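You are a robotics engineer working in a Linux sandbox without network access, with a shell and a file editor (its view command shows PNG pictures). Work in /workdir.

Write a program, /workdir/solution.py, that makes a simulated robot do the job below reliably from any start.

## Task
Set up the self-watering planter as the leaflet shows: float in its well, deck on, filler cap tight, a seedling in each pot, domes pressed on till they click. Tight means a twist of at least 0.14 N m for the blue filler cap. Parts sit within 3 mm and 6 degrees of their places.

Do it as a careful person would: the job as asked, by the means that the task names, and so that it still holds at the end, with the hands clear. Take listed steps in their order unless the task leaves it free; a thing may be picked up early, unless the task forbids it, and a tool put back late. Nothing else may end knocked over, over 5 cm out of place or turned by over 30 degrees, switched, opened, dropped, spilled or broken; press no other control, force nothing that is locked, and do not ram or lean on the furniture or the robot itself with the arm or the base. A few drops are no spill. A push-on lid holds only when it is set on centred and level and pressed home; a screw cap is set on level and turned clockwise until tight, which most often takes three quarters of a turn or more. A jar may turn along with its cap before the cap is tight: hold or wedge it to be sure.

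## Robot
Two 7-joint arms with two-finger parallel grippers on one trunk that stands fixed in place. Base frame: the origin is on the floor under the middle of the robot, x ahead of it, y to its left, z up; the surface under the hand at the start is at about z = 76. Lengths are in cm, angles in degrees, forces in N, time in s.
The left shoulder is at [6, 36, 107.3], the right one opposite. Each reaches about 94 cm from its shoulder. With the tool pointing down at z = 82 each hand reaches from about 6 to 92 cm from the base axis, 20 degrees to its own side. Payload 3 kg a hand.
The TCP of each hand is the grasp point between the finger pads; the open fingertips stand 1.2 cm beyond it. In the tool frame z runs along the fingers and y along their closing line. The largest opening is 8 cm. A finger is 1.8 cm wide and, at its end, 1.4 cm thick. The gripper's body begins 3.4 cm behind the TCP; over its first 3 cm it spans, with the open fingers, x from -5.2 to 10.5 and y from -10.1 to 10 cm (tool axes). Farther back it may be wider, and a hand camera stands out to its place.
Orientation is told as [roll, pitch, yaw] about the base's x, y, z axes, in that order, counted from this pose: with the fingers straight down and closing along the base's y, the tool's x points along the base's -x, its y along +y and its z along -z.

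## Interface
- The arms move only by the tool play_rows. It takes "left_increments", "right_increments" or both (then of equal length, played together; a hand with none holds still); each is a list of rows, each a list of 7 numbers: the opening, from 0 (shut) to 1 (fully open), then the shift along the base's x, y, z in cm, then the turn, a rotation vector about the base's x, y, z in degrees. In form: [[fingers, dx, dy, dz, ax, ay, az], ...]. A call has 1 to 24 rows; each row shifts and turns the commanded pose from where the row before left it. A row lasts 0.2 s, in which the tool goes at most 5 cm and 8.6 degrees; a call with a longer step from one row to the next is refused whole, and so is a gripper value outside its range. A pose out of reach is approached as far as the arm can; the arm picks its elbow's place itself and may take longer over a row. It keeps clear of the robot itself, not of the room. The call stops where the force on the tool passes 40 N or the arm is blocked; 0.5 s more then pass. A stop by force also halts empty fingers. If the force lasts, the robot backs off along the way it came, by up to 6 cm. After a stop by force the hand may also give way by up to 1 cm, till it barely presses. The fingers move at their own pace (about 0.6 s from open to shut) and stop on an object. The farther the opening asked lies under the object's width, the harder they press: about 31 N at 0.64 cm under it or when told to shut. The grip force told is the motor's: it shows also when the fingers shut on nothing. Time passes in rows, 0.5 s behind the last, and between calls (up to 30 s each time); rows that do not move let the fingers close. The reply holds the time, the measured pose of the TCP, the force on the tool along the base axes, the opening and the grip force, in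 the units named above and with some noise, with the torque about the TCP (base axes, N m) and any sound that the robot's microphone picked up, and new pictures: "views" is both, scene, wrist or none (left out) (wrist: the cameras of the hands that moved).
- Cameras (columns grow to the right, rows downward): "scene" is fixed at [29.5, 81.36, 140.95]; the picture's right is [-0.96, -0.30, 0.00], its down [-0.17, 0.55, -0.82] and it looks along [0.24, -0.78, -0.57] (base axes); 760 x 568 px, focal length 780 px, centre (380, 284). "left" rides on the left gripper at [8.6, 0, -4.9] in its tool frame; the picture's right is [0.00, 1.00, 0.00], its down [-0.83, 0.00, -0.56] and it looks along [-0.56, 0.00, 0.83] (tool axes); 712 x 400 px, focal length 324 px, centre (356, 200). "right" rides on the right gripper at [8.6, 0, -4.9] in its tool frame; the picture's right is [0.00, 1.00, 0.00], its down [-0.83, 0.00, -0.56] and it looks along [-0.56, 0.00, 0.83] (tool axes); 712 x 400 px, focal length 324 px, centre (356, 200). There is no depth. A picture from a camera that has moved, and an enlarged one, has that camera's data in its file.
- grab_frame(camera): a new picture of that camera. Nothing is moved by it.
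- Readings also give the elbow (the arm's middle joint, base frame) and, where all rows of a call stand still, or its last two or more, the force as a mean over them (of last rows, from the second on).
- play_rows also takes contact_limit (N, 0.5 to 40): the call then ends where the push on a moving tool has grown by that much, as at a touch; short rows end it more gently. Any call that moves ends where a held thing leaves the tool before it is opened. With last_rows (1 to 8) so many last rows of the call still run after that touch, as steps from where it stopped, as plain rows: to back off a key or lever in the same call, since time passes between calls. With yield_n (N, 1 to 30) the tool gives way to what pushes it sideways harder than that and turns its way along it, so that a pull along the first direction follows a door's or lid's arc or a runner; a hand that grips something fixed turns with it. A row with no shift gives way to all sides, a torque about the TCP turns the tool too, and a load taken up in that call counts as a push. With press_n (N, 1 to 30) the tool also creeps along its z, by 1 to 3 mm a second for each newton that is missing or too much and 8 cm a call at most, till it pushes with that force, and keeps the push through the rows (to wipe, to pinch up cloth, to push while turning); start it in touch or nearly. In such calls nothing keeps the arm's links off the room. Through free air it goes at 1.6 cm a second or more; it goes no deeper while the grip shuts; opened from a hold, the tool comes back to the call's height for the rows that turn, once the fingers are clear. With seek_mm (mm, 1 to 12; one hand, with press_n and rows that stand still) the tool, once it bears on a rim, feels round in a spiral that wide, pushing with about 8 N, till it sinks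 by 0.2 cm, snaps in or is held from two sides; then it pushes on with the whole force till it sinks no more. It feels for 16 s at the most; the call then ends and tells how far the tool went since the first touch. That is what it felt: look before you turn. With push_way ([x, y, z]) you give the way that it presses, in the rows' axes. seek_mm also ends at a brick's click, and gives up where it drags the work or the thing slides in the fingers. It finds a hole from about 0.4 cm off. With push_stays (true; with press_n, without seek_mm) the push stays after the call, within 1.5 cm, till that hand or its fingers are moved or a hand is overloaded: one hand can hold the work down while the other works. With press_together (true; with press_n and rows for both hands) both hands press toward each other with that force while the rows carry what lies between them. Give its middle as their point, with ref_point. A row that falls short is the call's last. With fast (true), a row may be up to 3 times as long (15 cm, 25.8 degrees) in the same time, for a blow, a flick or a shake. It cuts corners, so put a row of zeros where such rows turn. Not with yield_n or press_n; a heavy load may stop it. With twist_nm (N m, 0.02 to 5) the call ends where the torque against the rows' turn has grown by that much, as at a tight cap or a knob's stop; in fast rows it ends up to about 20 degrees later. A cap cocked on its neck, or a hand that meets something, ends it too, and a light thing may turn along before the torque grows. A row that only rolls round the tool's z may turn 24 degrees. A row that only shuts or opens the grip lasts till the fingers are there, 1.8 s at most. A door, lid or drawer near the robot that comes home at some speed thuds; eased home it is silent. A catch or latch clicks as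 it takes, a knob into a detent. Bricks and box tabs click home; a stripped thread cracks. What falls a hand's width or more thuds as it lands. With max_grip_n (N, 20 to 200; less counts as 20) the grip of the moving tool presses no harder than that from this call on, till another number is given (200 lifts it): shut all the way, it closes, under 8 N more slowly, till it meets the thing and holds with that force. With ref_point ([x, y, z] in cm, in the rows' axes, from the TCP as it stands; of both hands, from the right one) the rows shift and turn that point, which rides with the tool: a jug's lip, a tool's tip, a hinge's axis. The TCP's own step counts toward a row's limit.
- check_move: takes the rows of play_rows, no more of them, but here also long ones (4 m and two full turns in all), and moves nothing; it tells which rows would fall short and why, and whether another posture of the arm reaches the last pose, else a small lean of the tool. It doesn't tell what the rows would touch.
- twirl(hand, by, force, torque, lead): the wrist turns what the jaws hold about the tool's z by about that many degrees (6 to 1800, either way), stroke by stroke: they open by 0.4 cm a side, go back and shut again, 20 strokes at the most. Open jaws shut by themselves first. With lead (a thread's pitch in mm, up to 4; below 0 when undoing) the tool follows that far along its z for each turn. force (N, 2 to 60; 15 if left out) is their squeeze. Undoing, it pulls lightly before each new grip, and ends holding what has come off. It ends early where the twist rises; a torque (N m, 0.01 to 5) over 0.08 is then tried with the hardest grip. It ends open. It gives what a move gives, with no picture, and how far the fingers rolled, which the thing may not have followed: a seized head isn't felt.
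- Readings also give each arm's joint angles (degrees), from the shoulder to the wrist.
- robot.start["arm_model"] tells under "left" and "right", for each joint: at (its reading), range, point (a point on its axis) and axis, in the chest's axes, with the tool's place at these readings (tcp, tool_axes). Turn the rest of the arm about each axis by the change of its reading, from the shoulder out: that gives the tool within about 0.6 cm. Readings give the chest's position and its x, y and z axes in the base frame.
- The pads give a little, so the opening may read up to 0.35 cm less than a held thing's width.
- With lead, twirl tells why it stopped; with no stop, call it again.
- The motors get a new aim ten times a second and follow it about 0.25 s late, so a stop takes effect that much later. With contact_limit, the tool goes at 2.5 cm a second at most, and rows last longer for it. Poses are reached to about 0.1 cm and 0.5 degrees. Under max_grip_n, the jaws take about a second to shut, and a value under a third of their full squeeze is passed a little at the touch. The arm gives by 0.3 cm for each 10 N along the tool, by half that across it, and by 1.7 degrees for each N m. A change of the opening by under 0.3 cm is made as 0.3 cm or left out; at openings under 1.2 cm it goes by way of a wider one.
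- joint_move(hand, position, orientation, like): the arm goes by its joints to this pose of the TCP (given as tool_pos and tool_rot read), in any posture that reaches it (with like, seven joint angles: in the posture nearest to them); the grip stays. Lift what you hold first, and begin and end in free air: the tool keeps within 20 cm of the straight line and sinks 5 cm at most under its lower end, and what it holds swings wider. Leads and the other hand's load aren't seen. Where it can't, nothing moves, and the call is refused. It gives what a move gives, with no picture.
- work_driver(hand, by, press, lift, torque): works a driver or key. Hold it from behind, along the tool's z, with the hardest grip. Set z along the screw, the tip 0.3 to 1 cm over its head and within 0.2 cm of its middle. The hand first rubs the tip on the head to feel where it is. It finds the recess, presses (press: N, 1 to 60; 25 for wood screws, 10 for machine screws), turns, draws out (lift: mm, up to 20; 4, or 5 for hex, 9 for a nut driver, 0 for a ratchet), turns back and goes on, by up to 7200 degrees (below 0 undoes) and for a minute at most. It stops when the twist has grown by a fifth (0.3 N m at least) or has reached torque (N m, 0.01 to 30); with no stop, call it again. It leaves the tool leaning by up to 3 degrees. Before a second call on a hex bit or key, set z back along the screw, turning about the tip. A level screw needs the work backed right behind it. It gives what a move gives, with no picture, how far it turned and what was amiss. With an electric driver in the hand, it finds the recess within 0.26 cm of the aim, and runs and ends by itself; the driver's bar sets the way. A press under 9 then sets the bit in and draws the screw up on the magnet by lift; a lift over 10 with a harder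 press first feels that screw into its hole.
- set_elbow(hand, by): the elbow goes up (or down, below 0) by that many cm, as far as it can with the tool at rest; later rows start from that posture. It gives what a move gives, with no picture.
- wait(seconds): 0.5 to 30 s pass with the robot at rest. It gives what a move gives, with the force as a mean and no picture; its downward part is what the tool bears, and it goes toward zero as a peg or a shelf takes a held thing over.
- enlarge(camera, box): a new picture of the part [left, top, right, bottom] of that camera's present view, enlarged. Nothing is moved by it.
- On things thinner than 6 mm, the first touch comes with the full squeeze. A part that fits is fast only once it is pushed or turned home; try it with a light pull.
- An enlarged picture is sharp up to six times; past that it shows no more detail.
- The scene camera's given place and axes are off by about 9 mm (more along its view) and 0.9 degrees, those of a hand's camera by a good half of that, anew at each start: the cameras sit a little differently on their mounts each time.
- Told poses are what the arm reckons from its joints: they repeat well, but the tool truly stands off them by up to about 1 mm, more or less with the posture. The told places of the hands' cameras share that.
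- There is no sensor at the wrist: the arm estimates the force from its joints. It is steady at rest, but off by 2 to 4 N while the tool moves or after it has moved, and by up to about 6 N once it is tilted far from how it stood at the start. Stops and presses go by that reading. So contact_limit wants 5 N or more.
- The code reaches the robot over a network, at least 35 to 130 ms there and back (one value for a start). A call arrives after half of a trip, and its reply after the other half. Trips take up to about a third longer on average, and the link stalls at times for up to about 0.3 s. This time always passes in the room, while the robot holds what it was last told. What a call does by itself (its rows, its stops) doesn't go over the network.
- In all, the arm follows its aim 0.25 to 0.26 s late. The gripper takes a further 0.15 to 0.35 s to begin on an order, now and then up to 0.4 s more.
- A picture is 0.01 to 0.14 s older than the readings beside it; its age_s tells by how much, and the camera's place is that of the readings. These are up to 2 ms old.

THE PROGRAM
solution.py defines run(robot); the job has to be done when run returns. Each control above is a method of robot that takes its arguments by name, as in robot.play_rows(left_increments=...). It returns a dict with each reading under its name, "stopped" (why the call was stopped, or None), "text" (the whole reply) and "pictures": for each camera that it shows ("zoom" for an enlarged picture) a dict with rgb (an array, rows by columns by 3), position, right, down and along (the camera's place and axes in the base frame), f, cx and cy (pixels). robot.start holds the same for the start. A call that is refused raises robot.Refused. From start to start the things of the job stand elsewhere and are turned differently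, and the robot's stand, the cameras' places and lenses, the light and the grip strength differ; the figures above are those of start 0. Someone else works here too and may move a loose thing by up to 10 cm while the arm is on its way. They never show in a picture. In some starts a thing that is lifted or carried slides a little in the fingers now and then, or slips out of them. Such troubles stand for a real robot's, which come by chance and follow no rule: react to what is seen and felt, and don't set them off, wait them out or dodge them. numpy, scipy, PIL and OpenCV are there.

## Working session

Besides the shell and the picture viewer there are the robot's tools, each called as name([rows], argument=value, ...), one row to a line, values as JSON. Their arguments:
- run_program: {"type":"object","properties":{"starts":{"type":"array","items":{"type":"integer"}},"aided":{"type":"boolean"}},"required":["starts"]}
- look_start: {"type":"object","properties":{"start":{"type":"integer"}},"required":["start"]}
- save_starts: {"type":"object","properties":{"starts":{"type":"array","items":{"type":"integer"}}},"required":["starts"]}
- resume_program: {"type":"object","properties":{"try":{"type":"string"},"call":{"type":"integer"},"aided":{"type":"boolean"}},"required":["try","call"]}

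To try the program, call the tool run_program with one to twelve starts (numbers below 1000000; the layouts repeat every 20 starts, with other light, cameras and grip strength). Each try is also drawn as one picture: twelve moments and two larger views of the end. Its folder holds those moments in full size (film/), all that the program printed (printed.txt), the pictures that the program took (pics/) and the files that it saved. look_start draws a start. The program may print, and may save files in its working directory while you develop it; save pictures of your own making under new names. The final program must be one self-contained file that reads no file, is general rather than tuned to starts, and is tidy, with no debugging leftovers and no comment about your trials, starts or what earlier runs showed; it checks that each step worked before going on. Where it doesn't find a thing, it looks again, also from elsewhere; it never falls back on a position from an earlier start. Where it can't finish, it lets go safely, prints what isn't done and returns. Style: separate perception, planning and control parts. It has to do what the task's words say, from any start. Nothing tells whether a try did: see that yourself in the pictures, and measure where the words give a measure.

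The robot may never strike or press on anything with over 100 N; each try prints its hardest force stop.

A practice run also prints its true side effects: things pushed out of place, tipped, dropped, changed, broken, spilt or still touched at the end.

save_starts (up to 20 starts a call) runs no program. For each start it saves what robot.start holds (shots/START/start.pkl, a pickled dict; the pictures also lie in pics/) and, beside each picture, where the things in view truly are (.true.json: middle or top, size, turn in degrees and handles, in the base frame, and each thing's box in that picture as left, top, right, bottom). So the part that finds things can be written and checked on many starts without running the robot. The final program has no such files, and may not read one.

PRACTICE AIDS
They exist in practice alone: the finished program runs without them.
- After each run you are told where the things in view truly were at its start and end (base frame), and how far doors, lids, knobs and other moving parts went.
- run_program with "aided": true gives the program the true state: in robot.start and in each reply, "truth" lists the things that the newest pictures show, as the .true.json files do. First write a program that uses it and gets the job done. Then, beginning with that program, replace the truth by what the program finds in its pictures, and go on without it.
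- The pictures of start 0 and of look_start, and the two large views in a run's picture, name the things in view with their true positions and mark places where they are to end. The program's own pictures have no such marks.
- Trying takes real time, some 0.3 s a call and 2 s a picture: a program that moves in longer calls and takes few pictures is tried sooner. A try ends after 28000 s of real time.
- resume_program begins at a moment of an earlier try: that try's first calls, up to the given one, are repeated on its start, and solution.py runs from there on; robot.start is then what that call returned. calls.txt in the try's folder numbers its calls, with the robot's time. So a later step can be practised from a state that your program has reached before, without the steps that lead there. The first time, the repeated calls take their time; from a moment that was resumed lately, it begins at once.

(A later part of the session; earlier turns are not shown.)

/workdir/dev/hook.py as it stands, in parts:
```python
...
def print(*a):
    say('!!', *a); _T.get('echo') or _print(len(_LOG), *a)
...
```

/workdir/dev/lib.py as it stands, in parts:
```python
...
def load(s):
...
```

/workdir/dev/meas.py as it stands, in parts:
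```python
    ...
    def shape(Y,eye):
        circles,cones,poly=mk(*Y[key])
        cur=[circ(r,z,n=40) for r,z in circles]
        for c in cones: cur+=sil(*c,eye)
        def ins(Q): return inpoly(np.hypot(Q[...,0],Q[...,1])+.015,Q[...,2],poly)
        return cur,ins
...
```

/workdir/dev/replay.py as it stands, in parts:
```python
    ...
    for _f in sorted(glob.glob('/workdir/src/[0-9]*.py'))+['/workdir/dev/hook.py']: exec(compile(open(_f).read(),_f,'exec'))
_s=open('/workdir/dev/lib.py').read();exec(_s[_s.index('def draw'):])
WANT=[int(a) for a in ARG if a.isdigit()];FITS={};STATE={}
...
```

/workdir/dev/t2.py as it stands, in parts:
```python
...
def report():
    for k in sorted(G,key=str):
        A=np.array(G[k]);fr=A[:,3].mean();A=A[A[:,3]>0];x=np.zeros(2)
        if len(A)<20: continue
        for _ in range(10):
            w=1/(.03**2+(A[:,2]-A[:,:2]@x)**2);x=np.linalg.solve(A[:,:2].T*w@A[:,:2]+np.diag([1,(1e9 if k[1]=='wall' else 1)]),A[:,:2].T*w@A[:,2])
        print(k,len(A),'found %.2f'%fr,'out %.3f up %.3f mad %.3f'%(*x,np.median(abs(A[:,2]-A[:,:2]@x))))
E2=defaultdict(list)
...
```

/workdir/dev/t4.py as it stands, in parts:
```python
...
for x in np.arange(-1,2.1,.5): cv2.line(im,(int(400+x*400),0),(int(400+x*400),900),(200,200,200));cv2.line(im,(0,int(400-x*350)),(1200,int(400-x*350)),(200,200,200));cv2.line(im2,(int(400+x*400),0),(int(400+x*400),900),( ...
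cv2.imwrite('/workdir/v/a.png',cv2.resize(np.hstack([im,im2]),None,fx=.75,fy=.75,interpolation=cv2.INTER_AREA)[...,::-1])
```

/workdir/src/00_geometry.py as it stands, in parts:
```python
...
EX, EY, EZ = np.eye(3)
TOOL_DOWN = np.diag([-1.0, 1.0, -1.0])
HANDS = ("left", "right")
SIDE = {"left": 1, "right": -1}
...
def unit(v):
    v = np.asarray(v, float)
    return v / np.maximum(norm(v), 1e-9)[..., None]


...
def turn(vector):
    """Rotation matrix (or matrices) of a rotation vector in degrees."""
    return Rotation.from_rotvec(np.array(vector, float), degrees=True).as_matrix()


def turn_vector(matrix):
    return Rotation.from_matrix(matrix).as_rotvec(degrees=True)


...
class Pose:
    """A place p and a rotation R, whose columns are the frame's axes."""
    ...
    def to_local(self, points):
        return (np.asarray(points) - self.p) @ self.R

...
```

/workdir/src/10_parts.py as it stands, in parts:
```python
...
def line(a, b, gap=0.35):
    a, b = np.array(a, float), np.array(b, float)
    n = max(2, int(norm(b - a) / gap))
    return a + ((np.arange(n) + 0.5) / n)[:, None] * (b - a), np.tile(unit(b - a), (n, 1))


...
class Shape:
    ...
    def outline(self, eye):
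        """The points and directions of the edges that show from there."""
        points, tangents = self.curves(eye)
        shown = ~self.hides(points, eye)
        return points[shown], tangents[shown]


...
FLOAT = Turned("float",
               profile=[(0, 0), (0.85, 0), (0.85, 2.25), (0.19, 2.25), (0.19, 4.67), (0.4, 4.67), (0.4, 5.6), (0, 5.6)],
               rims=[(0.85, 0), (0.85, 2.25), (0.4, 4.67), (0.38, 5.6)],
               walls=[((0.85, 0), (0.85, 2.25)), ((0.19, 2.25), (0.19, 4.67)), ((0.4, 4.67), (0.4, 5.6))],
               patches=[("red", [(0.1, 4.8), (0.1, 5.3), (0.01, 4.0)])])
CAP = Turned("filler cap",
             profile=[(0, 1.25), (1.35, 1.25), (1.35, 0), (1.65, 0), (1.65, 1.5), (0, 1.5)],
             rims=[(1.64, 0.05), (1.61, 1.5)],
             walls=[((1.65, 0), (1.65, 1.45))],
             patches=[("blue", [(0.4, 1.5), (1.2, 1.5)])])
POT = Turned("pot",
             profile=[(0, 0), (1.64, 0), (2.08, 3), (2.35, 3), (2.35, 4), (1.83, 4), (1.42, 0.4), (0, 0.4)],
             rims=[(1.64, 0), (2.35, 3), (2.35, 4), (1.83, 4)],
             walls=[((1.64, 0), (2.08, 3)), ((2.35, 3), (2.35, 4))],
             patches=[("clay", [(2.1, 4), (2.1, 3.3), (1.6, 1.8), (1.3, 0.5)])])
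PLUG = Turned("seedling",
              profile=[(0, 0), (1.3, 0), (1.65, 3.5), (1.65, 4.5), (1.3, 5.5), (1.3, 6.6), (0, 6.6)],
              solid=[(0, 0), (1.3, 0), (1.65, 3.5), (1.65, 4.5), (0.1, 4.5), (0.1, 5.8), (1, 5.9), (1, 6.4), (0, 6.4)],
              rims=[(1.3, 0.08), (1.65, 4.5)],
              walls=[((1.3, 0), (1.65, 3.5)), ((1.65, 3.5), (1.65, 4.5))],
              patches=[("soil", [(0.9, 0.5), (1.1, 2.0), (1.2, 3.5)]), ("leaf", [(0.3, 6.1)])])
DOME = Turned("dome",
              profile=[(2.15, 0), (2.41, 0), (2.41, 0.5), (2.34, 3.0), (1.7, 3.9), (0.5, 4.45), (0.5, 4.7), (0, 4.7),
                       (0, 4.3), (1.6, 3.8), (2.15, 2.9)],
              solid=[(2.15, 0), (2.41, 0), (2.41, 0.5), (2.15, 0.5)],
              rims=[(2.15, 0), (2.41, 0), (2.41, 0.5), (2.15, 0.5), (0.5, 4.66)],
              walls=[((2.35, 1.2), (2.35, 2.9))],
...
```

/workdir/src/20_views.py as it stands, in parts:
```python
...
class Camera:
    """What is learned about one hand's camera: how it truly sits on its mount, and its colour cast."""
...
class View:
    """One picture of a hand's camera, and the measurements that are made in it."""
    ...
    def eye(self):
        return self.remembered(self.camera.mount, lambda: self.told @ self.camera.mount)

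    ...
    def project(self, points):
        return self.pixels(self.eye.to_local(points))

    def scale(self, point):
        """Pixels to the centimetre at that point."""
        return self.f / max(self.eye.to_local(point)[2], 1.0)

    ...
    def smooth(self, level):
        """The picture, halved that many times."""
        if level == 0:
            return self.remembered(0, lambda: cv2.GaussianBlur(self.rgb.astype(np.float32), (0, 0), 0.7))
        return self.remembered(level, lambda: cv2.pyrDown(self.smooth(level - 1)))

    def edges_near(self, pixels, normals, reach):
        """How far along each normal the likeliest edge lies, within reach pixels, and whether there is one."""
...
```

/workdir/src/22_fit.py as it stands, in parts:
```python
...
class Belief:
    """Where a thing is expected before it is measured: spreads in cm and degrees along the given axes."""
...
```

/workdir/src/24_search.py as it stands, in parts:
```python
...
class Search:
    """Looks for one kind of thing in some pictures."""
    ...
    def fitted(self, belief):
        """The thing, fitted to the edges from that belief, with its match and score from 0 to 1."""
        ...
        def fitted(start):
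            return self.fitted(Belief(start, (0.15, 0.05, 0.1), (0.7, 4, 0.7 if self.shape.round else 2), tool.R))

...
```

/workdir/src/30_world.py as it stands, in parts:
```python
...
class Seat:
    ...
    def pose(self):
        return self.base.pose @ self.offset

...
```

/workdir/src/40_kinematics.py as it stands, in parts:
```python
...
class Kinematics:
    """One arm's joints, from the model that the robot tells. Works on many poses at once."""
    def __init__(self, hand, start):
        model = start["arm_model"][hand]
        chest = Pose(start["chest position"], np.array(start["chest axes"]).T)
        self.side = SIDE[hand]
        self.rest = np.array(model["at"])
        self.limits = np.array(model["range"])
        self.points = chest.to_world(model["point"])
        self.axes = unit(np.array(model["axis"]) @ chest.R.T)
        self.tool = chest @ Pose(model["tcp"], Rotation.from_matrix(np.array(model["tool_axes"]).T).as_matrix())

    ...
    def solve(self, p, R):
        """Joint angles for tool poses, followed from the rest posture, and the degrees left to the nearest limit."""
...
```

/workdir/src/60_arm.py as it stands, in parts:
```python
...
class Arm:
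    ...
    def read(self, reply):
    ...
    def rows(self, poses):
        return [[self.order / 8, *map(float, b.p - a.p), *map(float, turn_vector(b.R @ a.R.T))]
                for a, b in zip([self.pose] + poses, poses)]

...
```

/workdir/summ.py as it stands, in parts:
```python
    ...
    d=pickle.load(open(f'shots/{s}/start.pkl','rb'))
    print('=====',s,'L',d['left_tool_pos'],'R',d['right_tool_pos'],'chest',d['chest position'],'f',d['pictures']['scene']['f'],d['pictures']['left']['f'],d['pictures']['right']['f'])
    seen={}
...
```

```bash
cd /workdir; cat dev/t12.py dev/t11.py dev/t7.py; ls -la dev/*.pkl | head -50; ls runs; ls runs/015_start8; head -30 runs/015_start8/calls.txt; df -h /workdir | tail -1
```

```text
__name__='x';exec(open('/workdir/dev/t7.py').read().split("if sys.argv")[0])
D={}
for s in range(0,20):
    cams,V,th,sv,kn=cached(s);G=Ground(kn[:1]);G.heights=np.where(G.heights>76.5,77.1,76).astype(np.float32)
    for t in th:
        if not t.shape.round or t.tilt>0: continue
        z=[v for v in V if v.aim is not None and v.tag not in('cal','survey','first') and norm(np.array(v.aim)-t.centre)<.3 and v.shows(t.centre[None])[0]]
        if len(z)==2 and len(D.get(t.name,[]))<16:
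            p=t.pose.p.copy();p[2]=77.1 if p[2]>76.5 else 76;D.setdefault(t.name,[]).append((p,[(v.eye.p,v.eye.R,v.f,v.centre,v.rgb) for v in z]))
pickle.dump(D,open('/workdir/dev/close.pkl','wb'))
ims=[]
for n in('filler cap','float','seedling'):
    for k in (0,3,5,8):
        rgb=D[n][k][1][1][4];c=(np.clip((rgb[100:300,276:436]/255.)**.7*280,0,255)).astype(np.uint8) if n=='filler cap' else (np.clip((rgb[50:350,236:476]/255.)**.6*280,0,255)).astype(np.uint8)
        ims.append(cv2.resize(c,(360,450),interpolation=cv2.INTER_CUBIC))
save(ims[:8],4)
__name__='x';exec(open('/workdir/dev/t7.py').read().split("if sys.argv")[0])
for s in map(int,sys.argv[1:]):
    cams,V,th,sv,kn=cached(s);G=Ground(kn[:1]);out=[]
    for t in sorted([t for t in th if t.shape.round],key=lambda t:t.name):
        z=[v for v in V if v.aim is not None and v.tag not in('cal','survey','first') and norm(np.array(v.aim)-t.centre)<.3 and v.shows(t.centre[None])[0]]
        if not z: continue
        r=Search(t.shape,z,G,kn[1:]).round_thing(t.centre);e=norm(r.middle-t.centre);bad=e>.17 or abs(r.pose.tilt-t.tilt)>2.5
        out.append(f'{t.name[:2]}{r.score*100:.0f}'+(f'(e{e:.2f} t{r.pose.tilt:.0f}/{t.tilt})' if bad else ''))
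        for v in z: v.maps.clear()
    print(s,*out)
__name__='x';exec(open('/workdir/dev/t5.py').read())
def cached(s):
    cams,V,th=load(s);c,k=pickle.load(open(f'/workdir/dev/big{s}.pkl','rb'))
    for h in cams: cams[h].mount=Pose(*c[h][:2]);cams[h].cast=c[h][2]
    return cams,V,th,[v for v in V if v.tag in('first','survey')],[Thing(sh,Pose(*p)) for sh,p in zip((BOARD,DECK,TROUGH,LEAFLET),k)]
if sys.argv[0].endswith('t7.py'):
 for s in map(int,sys.argv[1:]):
    cams,V,th,sv,kn=cached(s);t0=time.time();board=kn[0];G=Ground([board]);out=[]
    for sh,n in((POT,3),(PLUG,3),(CAP,1),(FLOAT,1),(DOME,3)):
        sp=Search(sh,sv,G,kn[1:]).spots(board.middle[:2]-[26,48],board.middle[:2]+[22,48],n+4);k=0
        for p in sp:
            t=Search(sh,clearest_views(sv,p,kn[1:],5),G,kn[1:]).round_thing(p)
            o=min(of(th,sh),key=lambda o:norm(o.centre-t.middle));e=norm(o.centre-t.middle)
            bad=e>.35 or abs(t.pose.tilt-o.tilt)>6
            out.append(f'{sh.name[:2]}{t.score*100:.0f}'+(f'(t{t.pose.tilt:.0f}/{o.tilt})' if (o.tilt or bad) and e<3 else '')+(f'!e{e:.1f}' if bad else ''))
            if t.score>LIKELY: kn.append(t);k+=1
            if k==n: break
    print(s,*out,'%.0fs'%(time.time()-t0))
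-rw-r--r-- 1 agent agent       695 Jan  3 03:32 dev/X8.pkl
-rw-r--r-- 1 agent agent      1160 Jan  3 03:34 dev/X8b.pkl
-rw-r--r-- 1 agent agent      1221 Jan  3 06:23 dev/big0.pkl
-rw-r--r-- 1 agent agent      1221 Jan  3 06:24 dev/big1.pkl
-rw-r--r-- 1 agent agent      1221 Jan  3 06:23 dev/big10.pkl
-rw-r--r-- 1 agent agent      1221 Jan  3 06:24 dev/big11.pkl
-rw-r--r-- 1 agent agent      1221 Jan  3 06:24 dev/big12.pkl
-rw-r--r-- 1 agent agent      1221 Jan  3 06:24 dev/big13.pkl
-rw-r--r-- 1 agent agent      1221 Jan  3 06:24 dev/big14.pkl
-rw-r--r-- 1 agent agent      1221 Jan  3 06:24 dev/big15.pkl
-rw-r--r-- 1 agent agent      1221 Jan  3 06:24 dev/big16.pkl
-rw-r--r-- 1 agent agent      1221 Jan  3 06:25 dev/big17.pkl
-rw-r--r-- 1 agent agent      1221 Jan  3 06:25 dev/big18.pkl
-rw-r--r-- 1 agent agent      1221 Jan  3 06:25 dev/big19.pkl
-rw-r--r-- 1 agent agent      1221 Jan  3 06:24 dev/big2.pkl
-rw-r--r-- 1 agent agent      1221 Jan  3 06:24 dev/big3.pkl
-rw-r--r-- 1 agent agent      1221 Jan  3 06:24 dev/big4.pkl
-rw-r--r-- 1 agent agent      1221 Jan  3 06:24 dev/big5.pkl
-rw-r--r-- 1 agent agent      1221 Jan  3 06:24 dev/big6.pkl
-rw-r--r-- 1 agent agent      1221 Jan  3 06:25 dev/big7.pkl
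-rw-r--r-- 1 agent agent      1221 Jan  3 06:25 dev/big8.pkl
-rw-r--r-- 1 agent agent      1221 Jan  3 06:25 dev/big9.pkl
-rw-r--r-- 1 agent agent 136752042 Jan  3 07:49 dev/close.pkl
-rw-r--r-- 1 agent agent   1690245 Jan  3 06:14 dev/col.pkl
002_start8
003_start8
004_start8
005_start8
006_start8
007_start8
008_start8
009_start8
010_start8
011_start18
012_start16
013_start0
013_start1
013_start2
013_start3
013_start4
013_start5
013_start6
013_start7
013_start8
013_start9
014_start10
014_start11
014_start12
014_start13
014_start14
014_start15
014_start17
014_start18
014_start19
015_start8
calls.txt
film
film.png
log.pkl
pics
printed.txt
solution.py
trace.txt
1 1.9 s play_rows
2 4.7 s play_rows
3 4.8 s check_move
4 7.5 s play_rows
5 7.5 s grab_frame
6 10.3 s play_rows
7 10.4 s check_move
8 13.1 s play_rows
9 13.2 s grab_frame
10 16.0 s play_rows
11 16.6 s check_move
12 19.2 s play_rows
13 19.2 s grab_frame
14 19.3 s enlarge
15 19.4 s check_move
16 22.3 s play_rows
17 22.4 s grab_frame
18 22.4 s enlarge
19 22.5 s check_move
20 25.3 s play_rows
21 25.3 s grab_frame
22 25.4 s enlarge
23 25.5 s check_move
24 28.4 s play_rows
25 28.5 s grab_frame
26 28.5 s enlarge
27 28.6 s check_move
28 30.9 s play_rows
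29 31.0 s grab_frame
30 31.0 s check_move
/dev/vda        252G  3.1G   79G   4% /
```

```bash
cd /workdir; cat > dev/t13.py <<'EOF'
"edge strength over (r,z) for each round part, by sector"
exec(open('/workdir/dev/lib.py').read())
D=pickle.load(open('/workdir/dev/close.pkl','rb'))
SH={s.name:s for s in (FLOAT,CAP,POT,PLUG,DOME)}
def mk(e):
    p,R,f,c,rgb=e
    return View(Camera(),dict(position=p,right=R[:,0],down=R[:,1],along=R[:,2],f=f,cx=c[0]+.5,cy=c[1]+.5,rgb=rgb),Pose([0,0,500]),8)
def samples(n):
    for p,es in D[n]:
        for e in es:
            v=mk(e);t=Search(SH[n],[v],None).fitted(Belief(Pose(p),(1,1,.03),.03));yield v,t
if sys.argv[0].endswith('t13.py'):
  for n in sys.argv[1:]:
    sh=SH[n];r=np.arange(0,sh.radius+.4,.01);z=np.arange(-.3,sh.height+.4,.01);acc=np.zeros((3,len(z),len(r)));el=[]
    for v,t in samples(n):
        g=v.smooth(0);L=np.log(g+12);mag=np.sqrt((cv2.Sobel(L,-1,1,0)**2+cv2.Sobel(L,-1,0,1)**2).sum(2)).astype(np.float32)
        d=v.eye.p-t.pose.p;a0=np.arctan2(d[1],d[0]);el.append(np.degrees(np.arctan2(d[2],np.hypot(*d[:2]))))
        for k,angs in enumerate(([-30,-15,0,15,30],[-95,-85,-75,75,85,95],[150,165,180,195,210])):
            for a in np.radians(angs)+a0:
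                P=t.pose.p+r[None,:,None]*np.array([np.cos(a),np.sin(a),0])+z[:,None,None]*EZ
                acc[k]+=np.sqrt(cv2.remap(mag,v.project(P).astype(np.float32),None,cv2.INTER_LINEAR))
    print(n,'elev',np.round(np.percentile(el,[0,25,50,75,100])))
    acc-=acc.min((1,2),keepdims=True);acc/=acc.max((1,2),keepdims=True)
    im=(np.moveaxis(acc,0,2)*255).astype(np.uint8);s=min(900/len(z),4);im=cv2.resize(im[::-1],None,fx=s,fy=s)
    for x in np.arange(0,r[-1],.5): cv2.line(im,(int(x*100*s),0),(int(x*100*s),9999),(90,90,90));cv2.putText(im,f'{x}',(int(x*100*s),12),0,.4,(255,255,255))
    for x in np.arange(0,z[-1],.5): y=int((z[-1]-x)*100*s);cv2.line(im,(0,y),(9999,y),(90,90,90));cv2.putText(im,f'{x}',(0,y),0,.4,(255,255,255))
    im=np.vstack([im,np.zeros((1000-len(im),im.shape[1],3),np.uint8)]);globals().setdefault('IM',[]).append(im)
  cv2.imwrite('/workdir/v/a.png',np.hstack(IM)[...,::-1])
EOF
python dev/t13.py 'filler cap' float seedling
```

```text
filler cap elev [44. 45. 52. 64. 66.]
float elev [48. 48. 56. 66. 68.]
seedling elev [48. 49. 58. 67. 68.]
```

View /workdir/v/a.png

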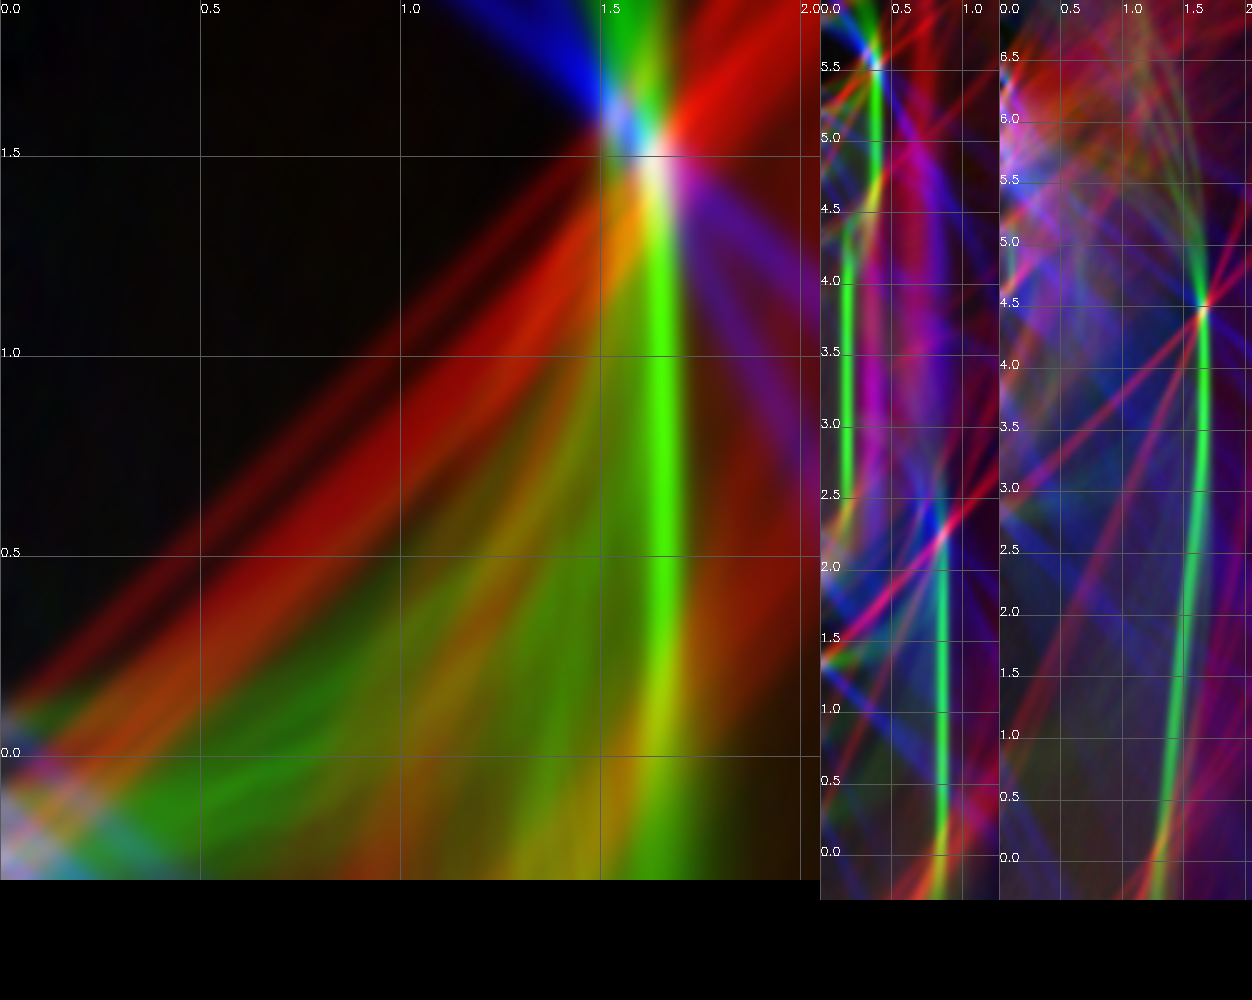

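```bash
cd /workdir; cat > dev/t14.py <<'EOF'
"regress rim (r,z) corrections and report free-fit bias"
exec(open('/workdir/dev/t13.py').read().split("if sys.argv")[0])
import re
for n in sys.argv[1:]:
    sh=SH[n];rows={};bias=[];dz=[]
    for p,es in D[n]:
        vs=[mk(e) for e in es]
        t=Search(sh,vs,None).fitted(Belief(Pose(p),(1,1,.3),.03));dz.append(t.pose.p-p)
        for v in vs:
            u=Search(sh,[v],None).fitted(Belief(t.pose,(1,1,.02),.03))
            P,px,nn=v.outline(u);o,f=v.edges_near(px,nn,.08*v.scale(u.middle));L=u.pose.to_local(P)
            out=unit(L*[1,1,0]);jr=((v.project(P+.01*out)-px)*nn).sum(1)/.01;jz=((v.project(P+.01*EZ)-px)*nn).sum(1)/.01;s=v.scale(u.middle)
            rims={(round(float(np.hypot(*q[:2])),2),round(float(q[2]),2)) for q in sh.edges[0]}
            for l,a,b,c,k in zip(L,jr,jz,o,f):
                key=(round(float(np.hypot(*l[:2])),2),round(float(l[2]),2))
                if key not in rims: key=('wall',[i for i,w in enumerate(sh.walls) if w[0][1]-.01<=l[2]<=w[1][1]+.01][0])
                rows.setdefault(key,[]).append((a/s,b/s,c/s,k))
            d=v.eye.p-u.pose.p;R=turn(np.degrees(np.arctan2(d[1],d[0]))*EZ)
            w=Search(sh,[v],None).fitted(Belief(u.pose,(.15,.05,.1),(.7,4,.7),R))
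            bias.append([*((w.middle-u.middle)@R),(turn_vector(w.pose.R)@R)[1],w.match])
    print(n,'pos',np.mean(dz,0),np.std(dz,0),'bias',np.mean(bias,0),np.std(bias,0))
    for k,r in sorted(rows.items(),key=str):
        r=np.array(r);ok=r[:,3]>0;A,b=r[ok,:2],r[ok,2];x=np.zeros(2)
        for _ in range(8):
            w=1/(.02**2+(b-A@x)**2);x=np.linalg.solve((A.T*w)@A+np.eye(2)*w.sum()*1e-3,(A.T*w)@b)
        print('   ',k,len(r),'found %.2f'%ok.mean(),'dr dz',x.round(3).tolist(),'mad %.3f'%np.median(abs(b-A@x)))
EOF
python - <<'EOF'
import re
s=open('/workdir/src/10_parts.py').read()
s=s.replace("""             rims=[(1.64, 0.05), (1.61, 1.5)],
             walls=[((1.65, 0), (1.65, 1.45))],""","""             solid=[(0, 0), (1.62, 0), (1.62, 1.4), (0, 1.4)],
             rims=[(1.62, 0), (1.62, 1.4)],
             walls=[((1.66, 0.1), (1.66, 1.3))],""")
open('/workdir/src/10_parts.py','w').write(s)
EOF
python dev/t14.py 'filler cap' float seedling pot dome
```

```text
filler cap pos [-0.05  0.01  0.09] [0.03 0.04 0.04] bias [-0.01  0.   -0.    0.44  0.71] [0.01 0.   0.01 1.42 0.03]
    ('wall', 0) 192 found 0.99 dr dz [-0.016, 0.0] mad 0.005
    (1.62, 0.0) 485 found 0.88 dr dz [0.01, 0.037] mad 0.012
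    (1.62, 1.4) 928 found 1.00 dr dz [0.005, 0.006] mad 0.006
float pos [ 0.07  0.01 -0.1 ] [0.04 0.03 0.04] bias [ 0.01 -0.    0.01  0.41  0.69] [0.01 0.   0.01 0.46 0.04]
    ('wall', 0) 384 found 0.99 dr dz [0.004, 0.0] mad 0.004
    ('wall', 1) 334 found 0.87 dr dz [0.001, -0.0] mad 0.004
    ('wall', 2) 128 found 1.00 dr dz [-0.007, -0.0] mad 0.005
    (0.38, 5.6) 320 found 0.97 dr dz [0.013, -0.045] mad 0.009
    (0.4, 4.67) 192 found 0.81 dr dz [-0.01, 0.023] mad 0.008
    (0.85, -0.0) 288 found 0.95 dr dz [0.002, 0.072] mad 0.015
    (0.85, 2.25) 448 found 0.90 dr dz [0.005, 0.002] mad 0.007
seedling pos [ 0.05  0.06 -0.04] [0.02 0.02 0.03] bias [0.01 0.   0.01 0.52 0.74] [0.01 0.   0.01 0.22 0.02]
    ('wall', 0) 635 found 1.00 dr dz [-0.002, 0.0] mad 0.007
    ('wall', 1) 128 found 1.00 dr dz [0.002, -0.0] mad 0.004
    (1.3, 0.08) 350 found 0.94 dr dz [-0.003, 0.051] mad 0.007
    (1.65, 4.5) 715 found 0.99 dr dz [0.005, -0.013] mad 0.006
pot pos [-0.02  0.05  0.05] [0.02 0.02 0.03] bias [ 0.    0.    0.   -0.1   0.81] [0.   0.   0.01 0.08 0.02]
    ('wall', 0) 250 found 0.90 dr dz [0.016, -0.002] mad 0.007
    ('wall', 1) 128 found 1.00 dr dz [-0.008, -0.0] mad 0.008
    (1.64, 0.0) 402 found 0.97 dr dz [0.011, 0.012] mad 0.004
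    (1.83, 4.0) 1024 found 0.99 dr dz [-0.001, 0.003] mad 0.004
    (2.35, 3.0) 679 found 0.88 dr dz [-0.005, -0.001] mad 0.006
    (2.35, 4.0) 1344 found 0.99 dr dz [-0.001, 0.0] mad 0.005
dome pos [-0.02  0.04  0.  ] [0.04 0.02 0.04] bias [ 0.   -0.   -0.01  0.4   0.79] [0.01 0.   0.02 0.19 0.03]
    ('wall', 0) 256 found 0.99 dr dz [-0.001, -0.0] mad 0.005
    (0.5, 4.66) 320 found 0.96 dr dz [0.007, -0.036] mad 0.008
    (2.15, -0.0) 712 found 0.90 dr dz [-0.003, -0.002] mad 0.011
    (2.15, 0.5) 1216 found 0.96 dr dz [-0.013, 0.009] mad 0.004
    (2.41, 0.0) 727 found 0.99 dr dz [0.007, 0.005] mad 0.006
    (2.41, 0.5) 1376 found 0.96 dr dz [0.015, 0.011] mad 0.005
```

```bash
cd /workdir; sed -i 's/u=Search(sh,\[v\],None).fitted(Belief(t.pose,(1,1,.02),.03))/u=Search(sh,[v],None).fitted(Belief(t.pose.at_height(p[2]),(1,1,.003),.03))/' dev/t14.py
python - <<'EOF'
s=open('/workdir/src/10_parts.py').read()
s=s.replace("""             rims=[(1.62, 0), (1.62, 1.4)],
             walls=[((1.66, 0.1), (1.66, 1.3))],""","""             rims=[(1.63, 0.04), (1.63, 1.42)],
             walls=[((1.65, 0.1), (1.65, 1.3))],""")
s=s.replace("rims=[(0.85, 0), (0.85, 2.25), (0.4, 4.67), (0.38, 5.6)]","rims=[(0.85, 0.08), (0.85, 2.25), (0.39, 4.69), (0.39, 5.55)]")
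s=s.replace("""               rims=[(0.85, 0.08)""","""               solid=[(0, 0.08), (0.85, 0.08), (0.85, 2.25), (0.19, 2.25), (0.19, 4.7), (0.39, 4.7), (0.39, 5.55), (0, 5.55)],
               rims=[(0.85, 0.08)""")
s=s.replace("rims=[(1.3, 0.08), (1.65, 4.5)]","rims=[(1.3, 0.14), (1.65, 4.49)]")
s=s.replace("rims=[(2.15, 0), (2.41, 0), (2.41, 0.5), (2.15, 0.5), (0.5, 4.66)]","rims=[(2.14, 0), (2.42, 0), (2.42, 0.5), (2.14, 0.5), (0.5, 4.62)]")
open('/workdir/src/10_parts.py','w').write(s)
EOF
python dev/t14.py 'filler cap' float seedling  dome
```

```text
filler cap pos [-0.02  0.01  0.02] [0.04 0.04 0.04] bias [-0.    0.    0.01  0.13  0.72] [0.02 0.   0.03 1.41 0.03]
    ('wall', 0) 192 found 1.00 dr dz [-0.001, 0.0] mad 0.005
    (1.63, 0.04) 500 found 0.88 dr dz [0.008, 0.029] mad 0.012
    (1.63, 1.42) 928 found 1.00 dr dz [0.001, 0.013] mad 0.009
float pos [ 0.04  0.01 -0.06] [0.04 0.03 0.04] bias [ 0.    0.   -0.    0.23  0.69] [0.01 0.   0.02 0.36 0.04]
    ('wall', 0) 384 found 0.99 dr dz [-0.0, 0.0] mad 0.004
    ('wall', 1) 352 found 0.85 dr dz [-0.0, -0.0] mad 0.005
    ('wall', 2) 128 found 1.00 dr dz [-0.009, -0.0] mad 0.006
    (0.39, 4.69) 192 found 0.81 dr dz [0.0, -0.008] mad 0.006
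    (0.39, 5.55) 320 found 0.93 dr dz [0.004, -0.023] mad 0.008
    (0.85, 0.08) 288 found 0.97 dr dz [0.004, 0.063] mad 0.008
    (0.85, 2.25) 448 found 0.89 dr dz [-0.0, -0.006] mad 0.005
seedling pos [ 0.03  0.06 -0.02] [0.02 0.02 0.03] bias [ 0.    0.   -0.01  0.25  0.74] [0.01 0.   0.02 0.11 0.02]
    ('wall', 0) 635 found 1.00 dr dz [-0.004, 0.0] mad 0.007
    ('wall', 1) 128 found 1.00 dr dz [-0.001, -0.0] mad 0.004
    (1.3, 0.14) 349 found 0.92 dr dz [0.0, 0.013] mad 0.006
    (1.65, 4.49) 715 found 0.99 dr dz [0.002, -0.013] mad 0.007
dome pos [-0.02  0.04  0.01] [0.04 0.02 0.04] bias [0.   0.   0.01 0.17 0.79] [0.01 0.   0.03 0.21 0.03]
    ('wall', 0) 256 found 0.99 dr dz [-0.001, -0.0] mad 0.005
    (0.5, 4.62) 320 found 0.97 dr dz [0.007, 0.003] mad 0.010
    (2.14, -0.0) 735 found 0.92 dr dz [0.001, 0.008] mad 0.017
    (2.14, 0.5) 1216 found 0.96 dr dz [-0.002, 0.011] mad 0.007
    (2.42, -0.0) 737 found 0.98 dr dz [0.002, 0.017] mad 0.009
    (2.42, 0.5) 1376 found 0.96 dr dz [0.005, 0.013] mad 0.007
```

```bash
cd /workdir; python - <<'EOF'
s=open('/workdir/src/10_parts.py').read()
s=s.replace("rims=[(1.63, 0.04), (1.63, 1.42)]","rims=[(1.635, 0.07), (1.63, 1.43)]")
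s=s.replace("solid=[(0, 0), (1.62, 0), (1.62, 1.4), (0, 1.4)]","solid=[(0, 0.07), (1.63, 0.07), (1.63, 1.43), (0, 1.43)]")
s=s.replace("(0.85, 0.08)","(0.85, 0.15)").replace("(0, 0.08), (0.85","(0, 0.15), (0.85").replace("5.55)","5.53)")
open('/workdir/src/10_parts.py','w').write(s)
import pickle,numpy as np
np.set_printoptions(precision=0,suppress=True,linewidth=200)
st,L=pickle.load(open('runs/015_start8/log.pkl','rb'))
print(st['arm_model']['right']['range'])
for i,(n,k,r) in enumerate(L[:175]):
    if n=='play_rows' and 'right_increments' in k and (i<66 or 84<i<140 or i>150): print(i+1,len(k['right_increments']),np.array(r['right_tool_pos']),np.array(r['right_tool_rot']),np.array(r['right_joint angles']),np.array(r['right_elbow']),'%.1f'%r['time_s'])
EOF
```

```text
[[-164.0, 164.0], [-99.0, 99.0], [-164.0, 164.0], [6.0, 174.0], [-164.0, 164.0], [-33.0, 179.0], [-209.0, 119.0]]
2 11 [ 38. -48. 108.] [0. 0. 0.] [ -3. -39. -16. 152. -11.  66. -11.] [ -8. -37. 137.] 4.7
8 11 [ 45. -14. 112.] [-0.  0.  0.] [ 14. -20.  14. 132.   5.  68.  25.] [  2. -35. 140.] 13.1
10 11 [ 38. -48. 108.] [0. 0. 0.] [ -3. -40. -16. 152. -11.  67. -11.] [ -8. -38. 137.] 16.0
38 14 [ 46.  -0. 102.] [ -0. -15.   0.] [ 13.  -3.  31. 133. -14.  39.  54.] [ 10. -31. 139.] 42.1
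42 12 [ 64.   3. 103.] [  0.  10. -45.] [14. 32. 23. 82. -3. 70. 80.] [ 28. -27. 130.] 45.3
46 11 [ 66.  -1. 104.] [-0. 22. -0.] [ 14.  51.  27.  47.  -8. 104.  35.] [ 33. -25. 121.] 48.2
50 12 [ 62.  -5. 103.] [-0.  5. 45.] [  1.  26.  34.  94. -16.  70.  -6.] [ 26. -31. 133.] 51.3
54 9 [ 70. -26. 104.] [ 0.  5. 55.] [-16.  24.  31.  93. -16.  70. -36.] [ 26. -37. 133.] 53.8
57 13 [ 70. -20. 102.] [ 0. 15.  0.] [-4. 34. 23. 79. -8. 84. 19.] [ 30. -34. 129.] 57.2
60 7 [ 56. -10. 102.] [ 0. 20.  0.] [ -1.  18.  29. 102.   1.  80.  27.] [ 23. -32. 135.] 59.2
62 13 [ 38. -48. 108.] [-0.  0.  0.] [-22. -38.   1. 153.   1.  66. -21.] [ -6. -31. 137.] 62.4
64 23 [77. -9. 90.] [  0. -20.  -0.] [  6.  43.  19.  88. -34.  35.  44.] [ 33. -30. 125.] 80.4
86 2 [61. -1. 83.] [ -0. -18.  90.] [-17.  50.  49. 109. -35.  32. -42.] [ 34. -38. 124.] 112.2
87 9 [61. -3. 90.] [ -0. -18.  90.] [-25.  43.  57. 112. -31.  37. -44.] [ 32. -40. 127.] 114.6
90 24 [ 38. -48. 108.] [ 0. -0.  0.] [-143.   58.  133.  150.  -39.   80.   14.] [-10. -55. 129.] 120.2
91 2 [ 38. -48. 108.] [ 0. -0. -0.] [-143.   58.  133.  150.  -39.   80.   15.] [-10. -55. 129.] 121.1
123 24 [69. -8. 88.] [  0.  10. -75.] [-126.  -46.  140.   92.   45.   58.   71.] [ 26. -17. 125.] 177.5
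126 2 [69. -8. 88.] [  0.  10. -75.] [-126.  -46.  140.   92.   45.   58.   71.] [ 26. -17. 125.] 178.7
127 13 [69. -7. 82.] [  0.  10. -75.] [-126.  -52.  141.   90.   51.   55.   69.] [ 27. -16. 122.] 181.9
129 2 [69. -7. 82.] [  0.  10. -75.] [-126.  -52.  141.   90.   52.   55.   68.] [ 27. -16. 122.] 183.1
130 9 [69. -7. 79.] [ -0.  10. -75.] [-126.  -56.  142.   89.   53.   53.   68.] [ 28. -15. 119.] 185.4
131 2 [69. -7. 79.] [ -0.  10. -75.] [-126.  -56.  142.   88.   53.   53.   68.] [ 28. -15. 119.] 186.4
132 2 [69. -7. 79.] [ -0.  10. -75.] [-126.  -56.  142.   89.   54.   53.   68.] [ 28. -15. 120.] 187.3
133 2 [69. -7. 79.] [  0.  10. -75.] [-126.  -56.  142.   89.   54.   53.   68.] [ 28. -15. 120.] 188.3
134 2 [69. -7. 79.] [  0.  10. -75.] [-126.  -56.  142.   89.   54.   53.   68.] [ 28. -15. 120.] 190.5
135 7 [69. -7. 82.] [  0.  10. -75.] [-126.  -52.  141.   90.   51.   55.   69.] [ 27. -16. 122.] 192.5
137 18 [61. -0. 88.] [  0.  10. -15.] [-117.  -43.  141.   94.   37.   64.   25.] [ 22. -15. 126.] 196.7
140 4 [61. -0. 87.] [ -0.   8. -16.] [-116.  -44.  140.   96.   38.   60.   26.] [ 22. -14. 126.] 198.6
157 15 [61. -1. 94.] [-0.  0.  0.] [-107.  -36.  133.  100.   30.   57.   14.] [ 19. -16. 130.] 230.1
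160 3 [62. -0. 94.] [0. 3. 0.] [-110.  -38.  134.   96.   32.   63.   14.] [ 20. -16. 129.] 231.8
161 14 [61. -1. 89.] [0. 3. 0.] [-111.  -42.  136.   98.   36.   58.   11.] [ 20. -14. 127.] 235.2
163 2 [61. -0. 89.] [-1.  3. -0.] [-111.  -43.  136.   97.   35.   58.   12.] [ 21. -14. 126.] 236.4
164 10 [61. -1. 85.] [-1.  3. -0.] [-112.  -45.  138.   98.   37.   54.   11.] [ 21. -13. 125.] 238.9
165 2 [61. -1. 85.] [-1.  3. -0.] [-112.  -45.  139.   98.   37.   54.   11.] [ 21. -13. 125.] 239.9
166 2 [61. -1. 85.] [-1.  3. -0.] [-112.  -45.  139.   98.   37.   55.   11.] [ 21. -13. 125.] 240.8
167 2 [61. -1. 85.] [-0.  3.  0.] [-112.  -45.  139.   98.   37.   54.   10.] [ 21. -13. 125.] 241.8
170 7 [61. -1. 92.] [ 3.  1. 63.] [-108.  -41.  132.   97.   36.   61.  -52.] [ 20. -14. 128.] 321.3
173 22 [ 38. -48. 108.] [-0.  0.  0.] [-143.   58.  132.  150.  -40.   81.   15.] [ -9. -55. 129.] 330.3
```

```bash
cd /workdir; cat > /tmp/q.py <<'EOF'
exec(open('/workdir/dev/lib.py').read())
st,L=pickle.load(open('/workdir/runs/015_start8/log.pkl','rb'))
for i in (368,167,168,2,4): print(L[i][0],[k for k in L[i][2] if not k.startswith(('left','right'))]); 
print(L[368][2]['text']);print(L[2][2]['text']);print(L[4][2]['text'])
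for i in (152,153,154): print(L[i][2].get('left_tool_rot'),L[i][2].get('left_joint angles'))
for h in HANDS:
    k=Kinematics(h,st)
    for p in ([38,48,108],[48,62,108],[50,66,108],[44,72,108],[40,78,108]):
        q,r=k.solve(np.array([p])*[1,SIDE[h],1],TOOL_DOWN[None]);print(h,p,q.round(),r)
EOF
python /tmp/q.py; python dev/t10.py 4 9 12 14 16
```

```text
play_rows ['stopped', 'text', 'time_s', 'chest position', 'chest axes', 'heard', 'truth', 'pictures']
twirl ['stopped', 'text', 'time_s', 'chest position', 'chest axes', 'fingers rolled', 'strokes', 'truth', 'pictures']
twirl ['stopped', 'text', 'time_s', 'chest position', 'chest axes', 'fingers rolled', 'strokes', 'truth', 'pictures']
check_move ['stopped', 'text', 'every row is in reach', 'truth', 'pictures']
grab_frame ['stopped', 'text', 'taken', 'truth', 'pictures']
time_s: 612.1
left_tool_pos: [61.88, 18.94, 89.83]
left_tool_rot: [-0.9, 2.6, -2.5]
left_contact_force: [-2.1, 2.2, 19.6]
left_mean force: [-1.61, 1.91, 19.16]
left_ft_torque: [0.01, 0.14, 0.05]
left_opening: 0.11
left_grasp_force: 0.0
left_joint angles: [7.6, 20.8, 9.4, 117.8, -2.6, 44.1, 15.8]
left_elbow: [24.5, 32.2, 133.99]
right_tool_pos: [38.01, -47.96, 108.04]
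right_tool_rot: [0.0, 0.0, 0.4]
right_contact_force: [-0.6, 1.2, -0.7]
right_mean force: [-0.61, 1.19, -0.76]
right_ft_torque: [-0.11, -0.01, 0.08]
right_opening: 4.91
right_grasp_force: 0.1
right_joint angles: [-142.2, 58.7, 132.3, 149.5, -39.8, 81.1, 15.1]
right_elbow: [-9.3, -55.59, 128.51]
left joints allow a turn about the tool's z of: [260.0, -110.0]
chest position: [-0.06, -0.0, 107.29]
chest axes: [[1.0, 0.0, 0.0005], [0.0, 1.0, 0.0001], [-0.0005, -0.0001, 1.0]]
heard: snap
every row is in reach
taken
[-0.2, -0.1, 88.9] [-10.0, 23.1, 24.0, 122.3, -15.5, 37.2, 113.6]
[-0.2, -0.1, 88.8] [-3.0, 25.8, 16.6, 122.2, -13.2, 33.4, 111.9]
[-0.2, -0.2, 88.9] [-2.8, 25.9, 16.4, 122.1, -13.3, 33.6, 112.0]
left [38, 48, 108] [[-10. -38.  -9. 153.  -6.  66. -15.]] [21.36]
left [48, 62, 108] [[-14. -10. -17. 128.  -3.  62. -29.]] [45.98]
left [50, 66, 108] [[-15.  -3. -19. 121.  -1.  62. -33.]] [53.36]
left [44, 72, 108] [[-17.  -5. -26. 122.  -2.  62. -42.]] [51.56]
left [40, 78, 108] [[-19.  -2. -32. 119.  -1.  63. -50.]] [54.91]
right [38, 48, 108] [[ -2. -40. -16. 152. -11.  66. -11.]] [21.52]
right [48, 62, 108] [[ -6. -10. -25. 128.  -5.  62. -28.]] [45.99]
right [50, 66, 108] [[ -8.  -3. -26. 121.  -2.  62. -33.]] [53.35]
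right [44, 72, 108] [[-10.  -5. -33. 122.  -3.  62. -41.]] [51.57]
right [40, 78, 108] [[-12.  -2. -39. 119.  -1.  63. -50.]] [54.93]
4 | TR 3.0 0 l3[y-90 l0>y-90 l0] | fl r8[y90 l10>y45 l10] | de l15[y-0 l0>y-180 l0] | fi(147) NONE up:NONE lie:r20[y0 l17>y132 l140] | po l4[y-0 l0>y-0 l0] | po(79) l19[y106 l49>y34 l30] up:l12[y-74 l29>y64 l50] | po(83) l26[y84 l43>y-211 l40] up:l17[y-96 l23>y59 l60] | se l6[y-30 l0>y-0 l0] | se l7[y-0 l0>y45 l0] | se(82) r24[y178 l52>y2 l30] up:r16[y-2 l22>y-58 l60] | do(18) r6[y14 l5>y195 l20] | do r15[y-90 l0>y-45 l0] | do r17[y15 l10>y-30 l10] up:r15[y15 l20>y105 l20] | 14s
9 | TR 5.8 50 r2[y40 l4>y90 l0] | fl r17[y75 l10>y15 l10] up:r16[y75 l10>y75 l10] | de r8[y0 l0>y0 l0] | fi r9[y105 l10>y105 l10] | po l3[y60 l0>y60 l0] | po l5[y-45 l0>y0 l0] | po l7[y0 l0>y45 l0] | se l5[y0 l0>y30 l0] | se l6[y0 l0>y-45 l0] | se l7[y30 l0>y-15 l0] | do r6[y-45 l0>y-45 l0] | do r6[y15 l10>y75 l10] | do r11[y30 l20>y105 l20] | 16s
12 | TR 2.0 15 l3[y-107 l0>y-92 l0] | fl r10[y75 l0>y135 l0] | de l10[y0 l0>y-2 l0] | fi r5[y-15 l10>y-15 l10] | po l3[y-30 l0>y-30 l0] | po l4[y15 l0>y-30 l0] | po(79) l32[y71 l41>y-167 l40] up:l20[y-106 l24>y-167 l60] | se l5[y-0 l0>y30 l0] | se l6[y0 l0>y45 l0] | se l6[y-30 l0>y15 l0] | do r6[y45 l0>y45 l0] | do r15[y0 l20>y45 l20] | do r19[y-30 l20>y15 l20] up:r18[y-30 l20>y-30 l20] | 10s
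14 | TR 5.0 26 r3[y119 l6>y94 l0] | fl r11[y15 l10>y90 l10] | de r12[y-0 l0>y184 l0] | fi r10[y-45 l10>y-45 l10] | po l4[y15 l0>y15 l0] | po l6[y-0 l0>y-30 l0] | po(79) l24[y78 l39>y-209 l40] up:l14[y-102 l29>y-179 l50] | se r6[y-0 l0>y-30 l0] | se l7[y30 l0>y-15 l0] | se(83) r25[y2 l23>y193 l60] up:r18[y2 l23>y-32 l60] | do r5[y-75 l0>y-75 l0] | do r10[y45 l20>y90 l20] | do r13[y-105 l10>y-45 l10] | 14s
16 | TR 5.1 31 r3[y52 l5>y83 l0] | fl r9[y-75 l0>y-15 l0] | de l10[y0 l0>y-7 l0] | fi r9[y-60 l20>y-60 l20] | po l4[y15 l0>y15 l0] | po(79) l18[y102 l49>y32 l30] up:l11[y-78 l29>y-148 l50] | po(79) NONE up:NONE lie:NONE | se l5[y-0 l0>y30 l0] | se l6[y-60 l0>y-15 l0] | se(90) r30[y179 l50>y-0 l40] up:r24[y179 l50>y120 l40] | do r8[y15 l10>y-0 l10] | do r13[y15 l20>y60 l20] | do(150) NONE up:NONE lie:r12[y-10 l22>y195 l139] | 12s
```

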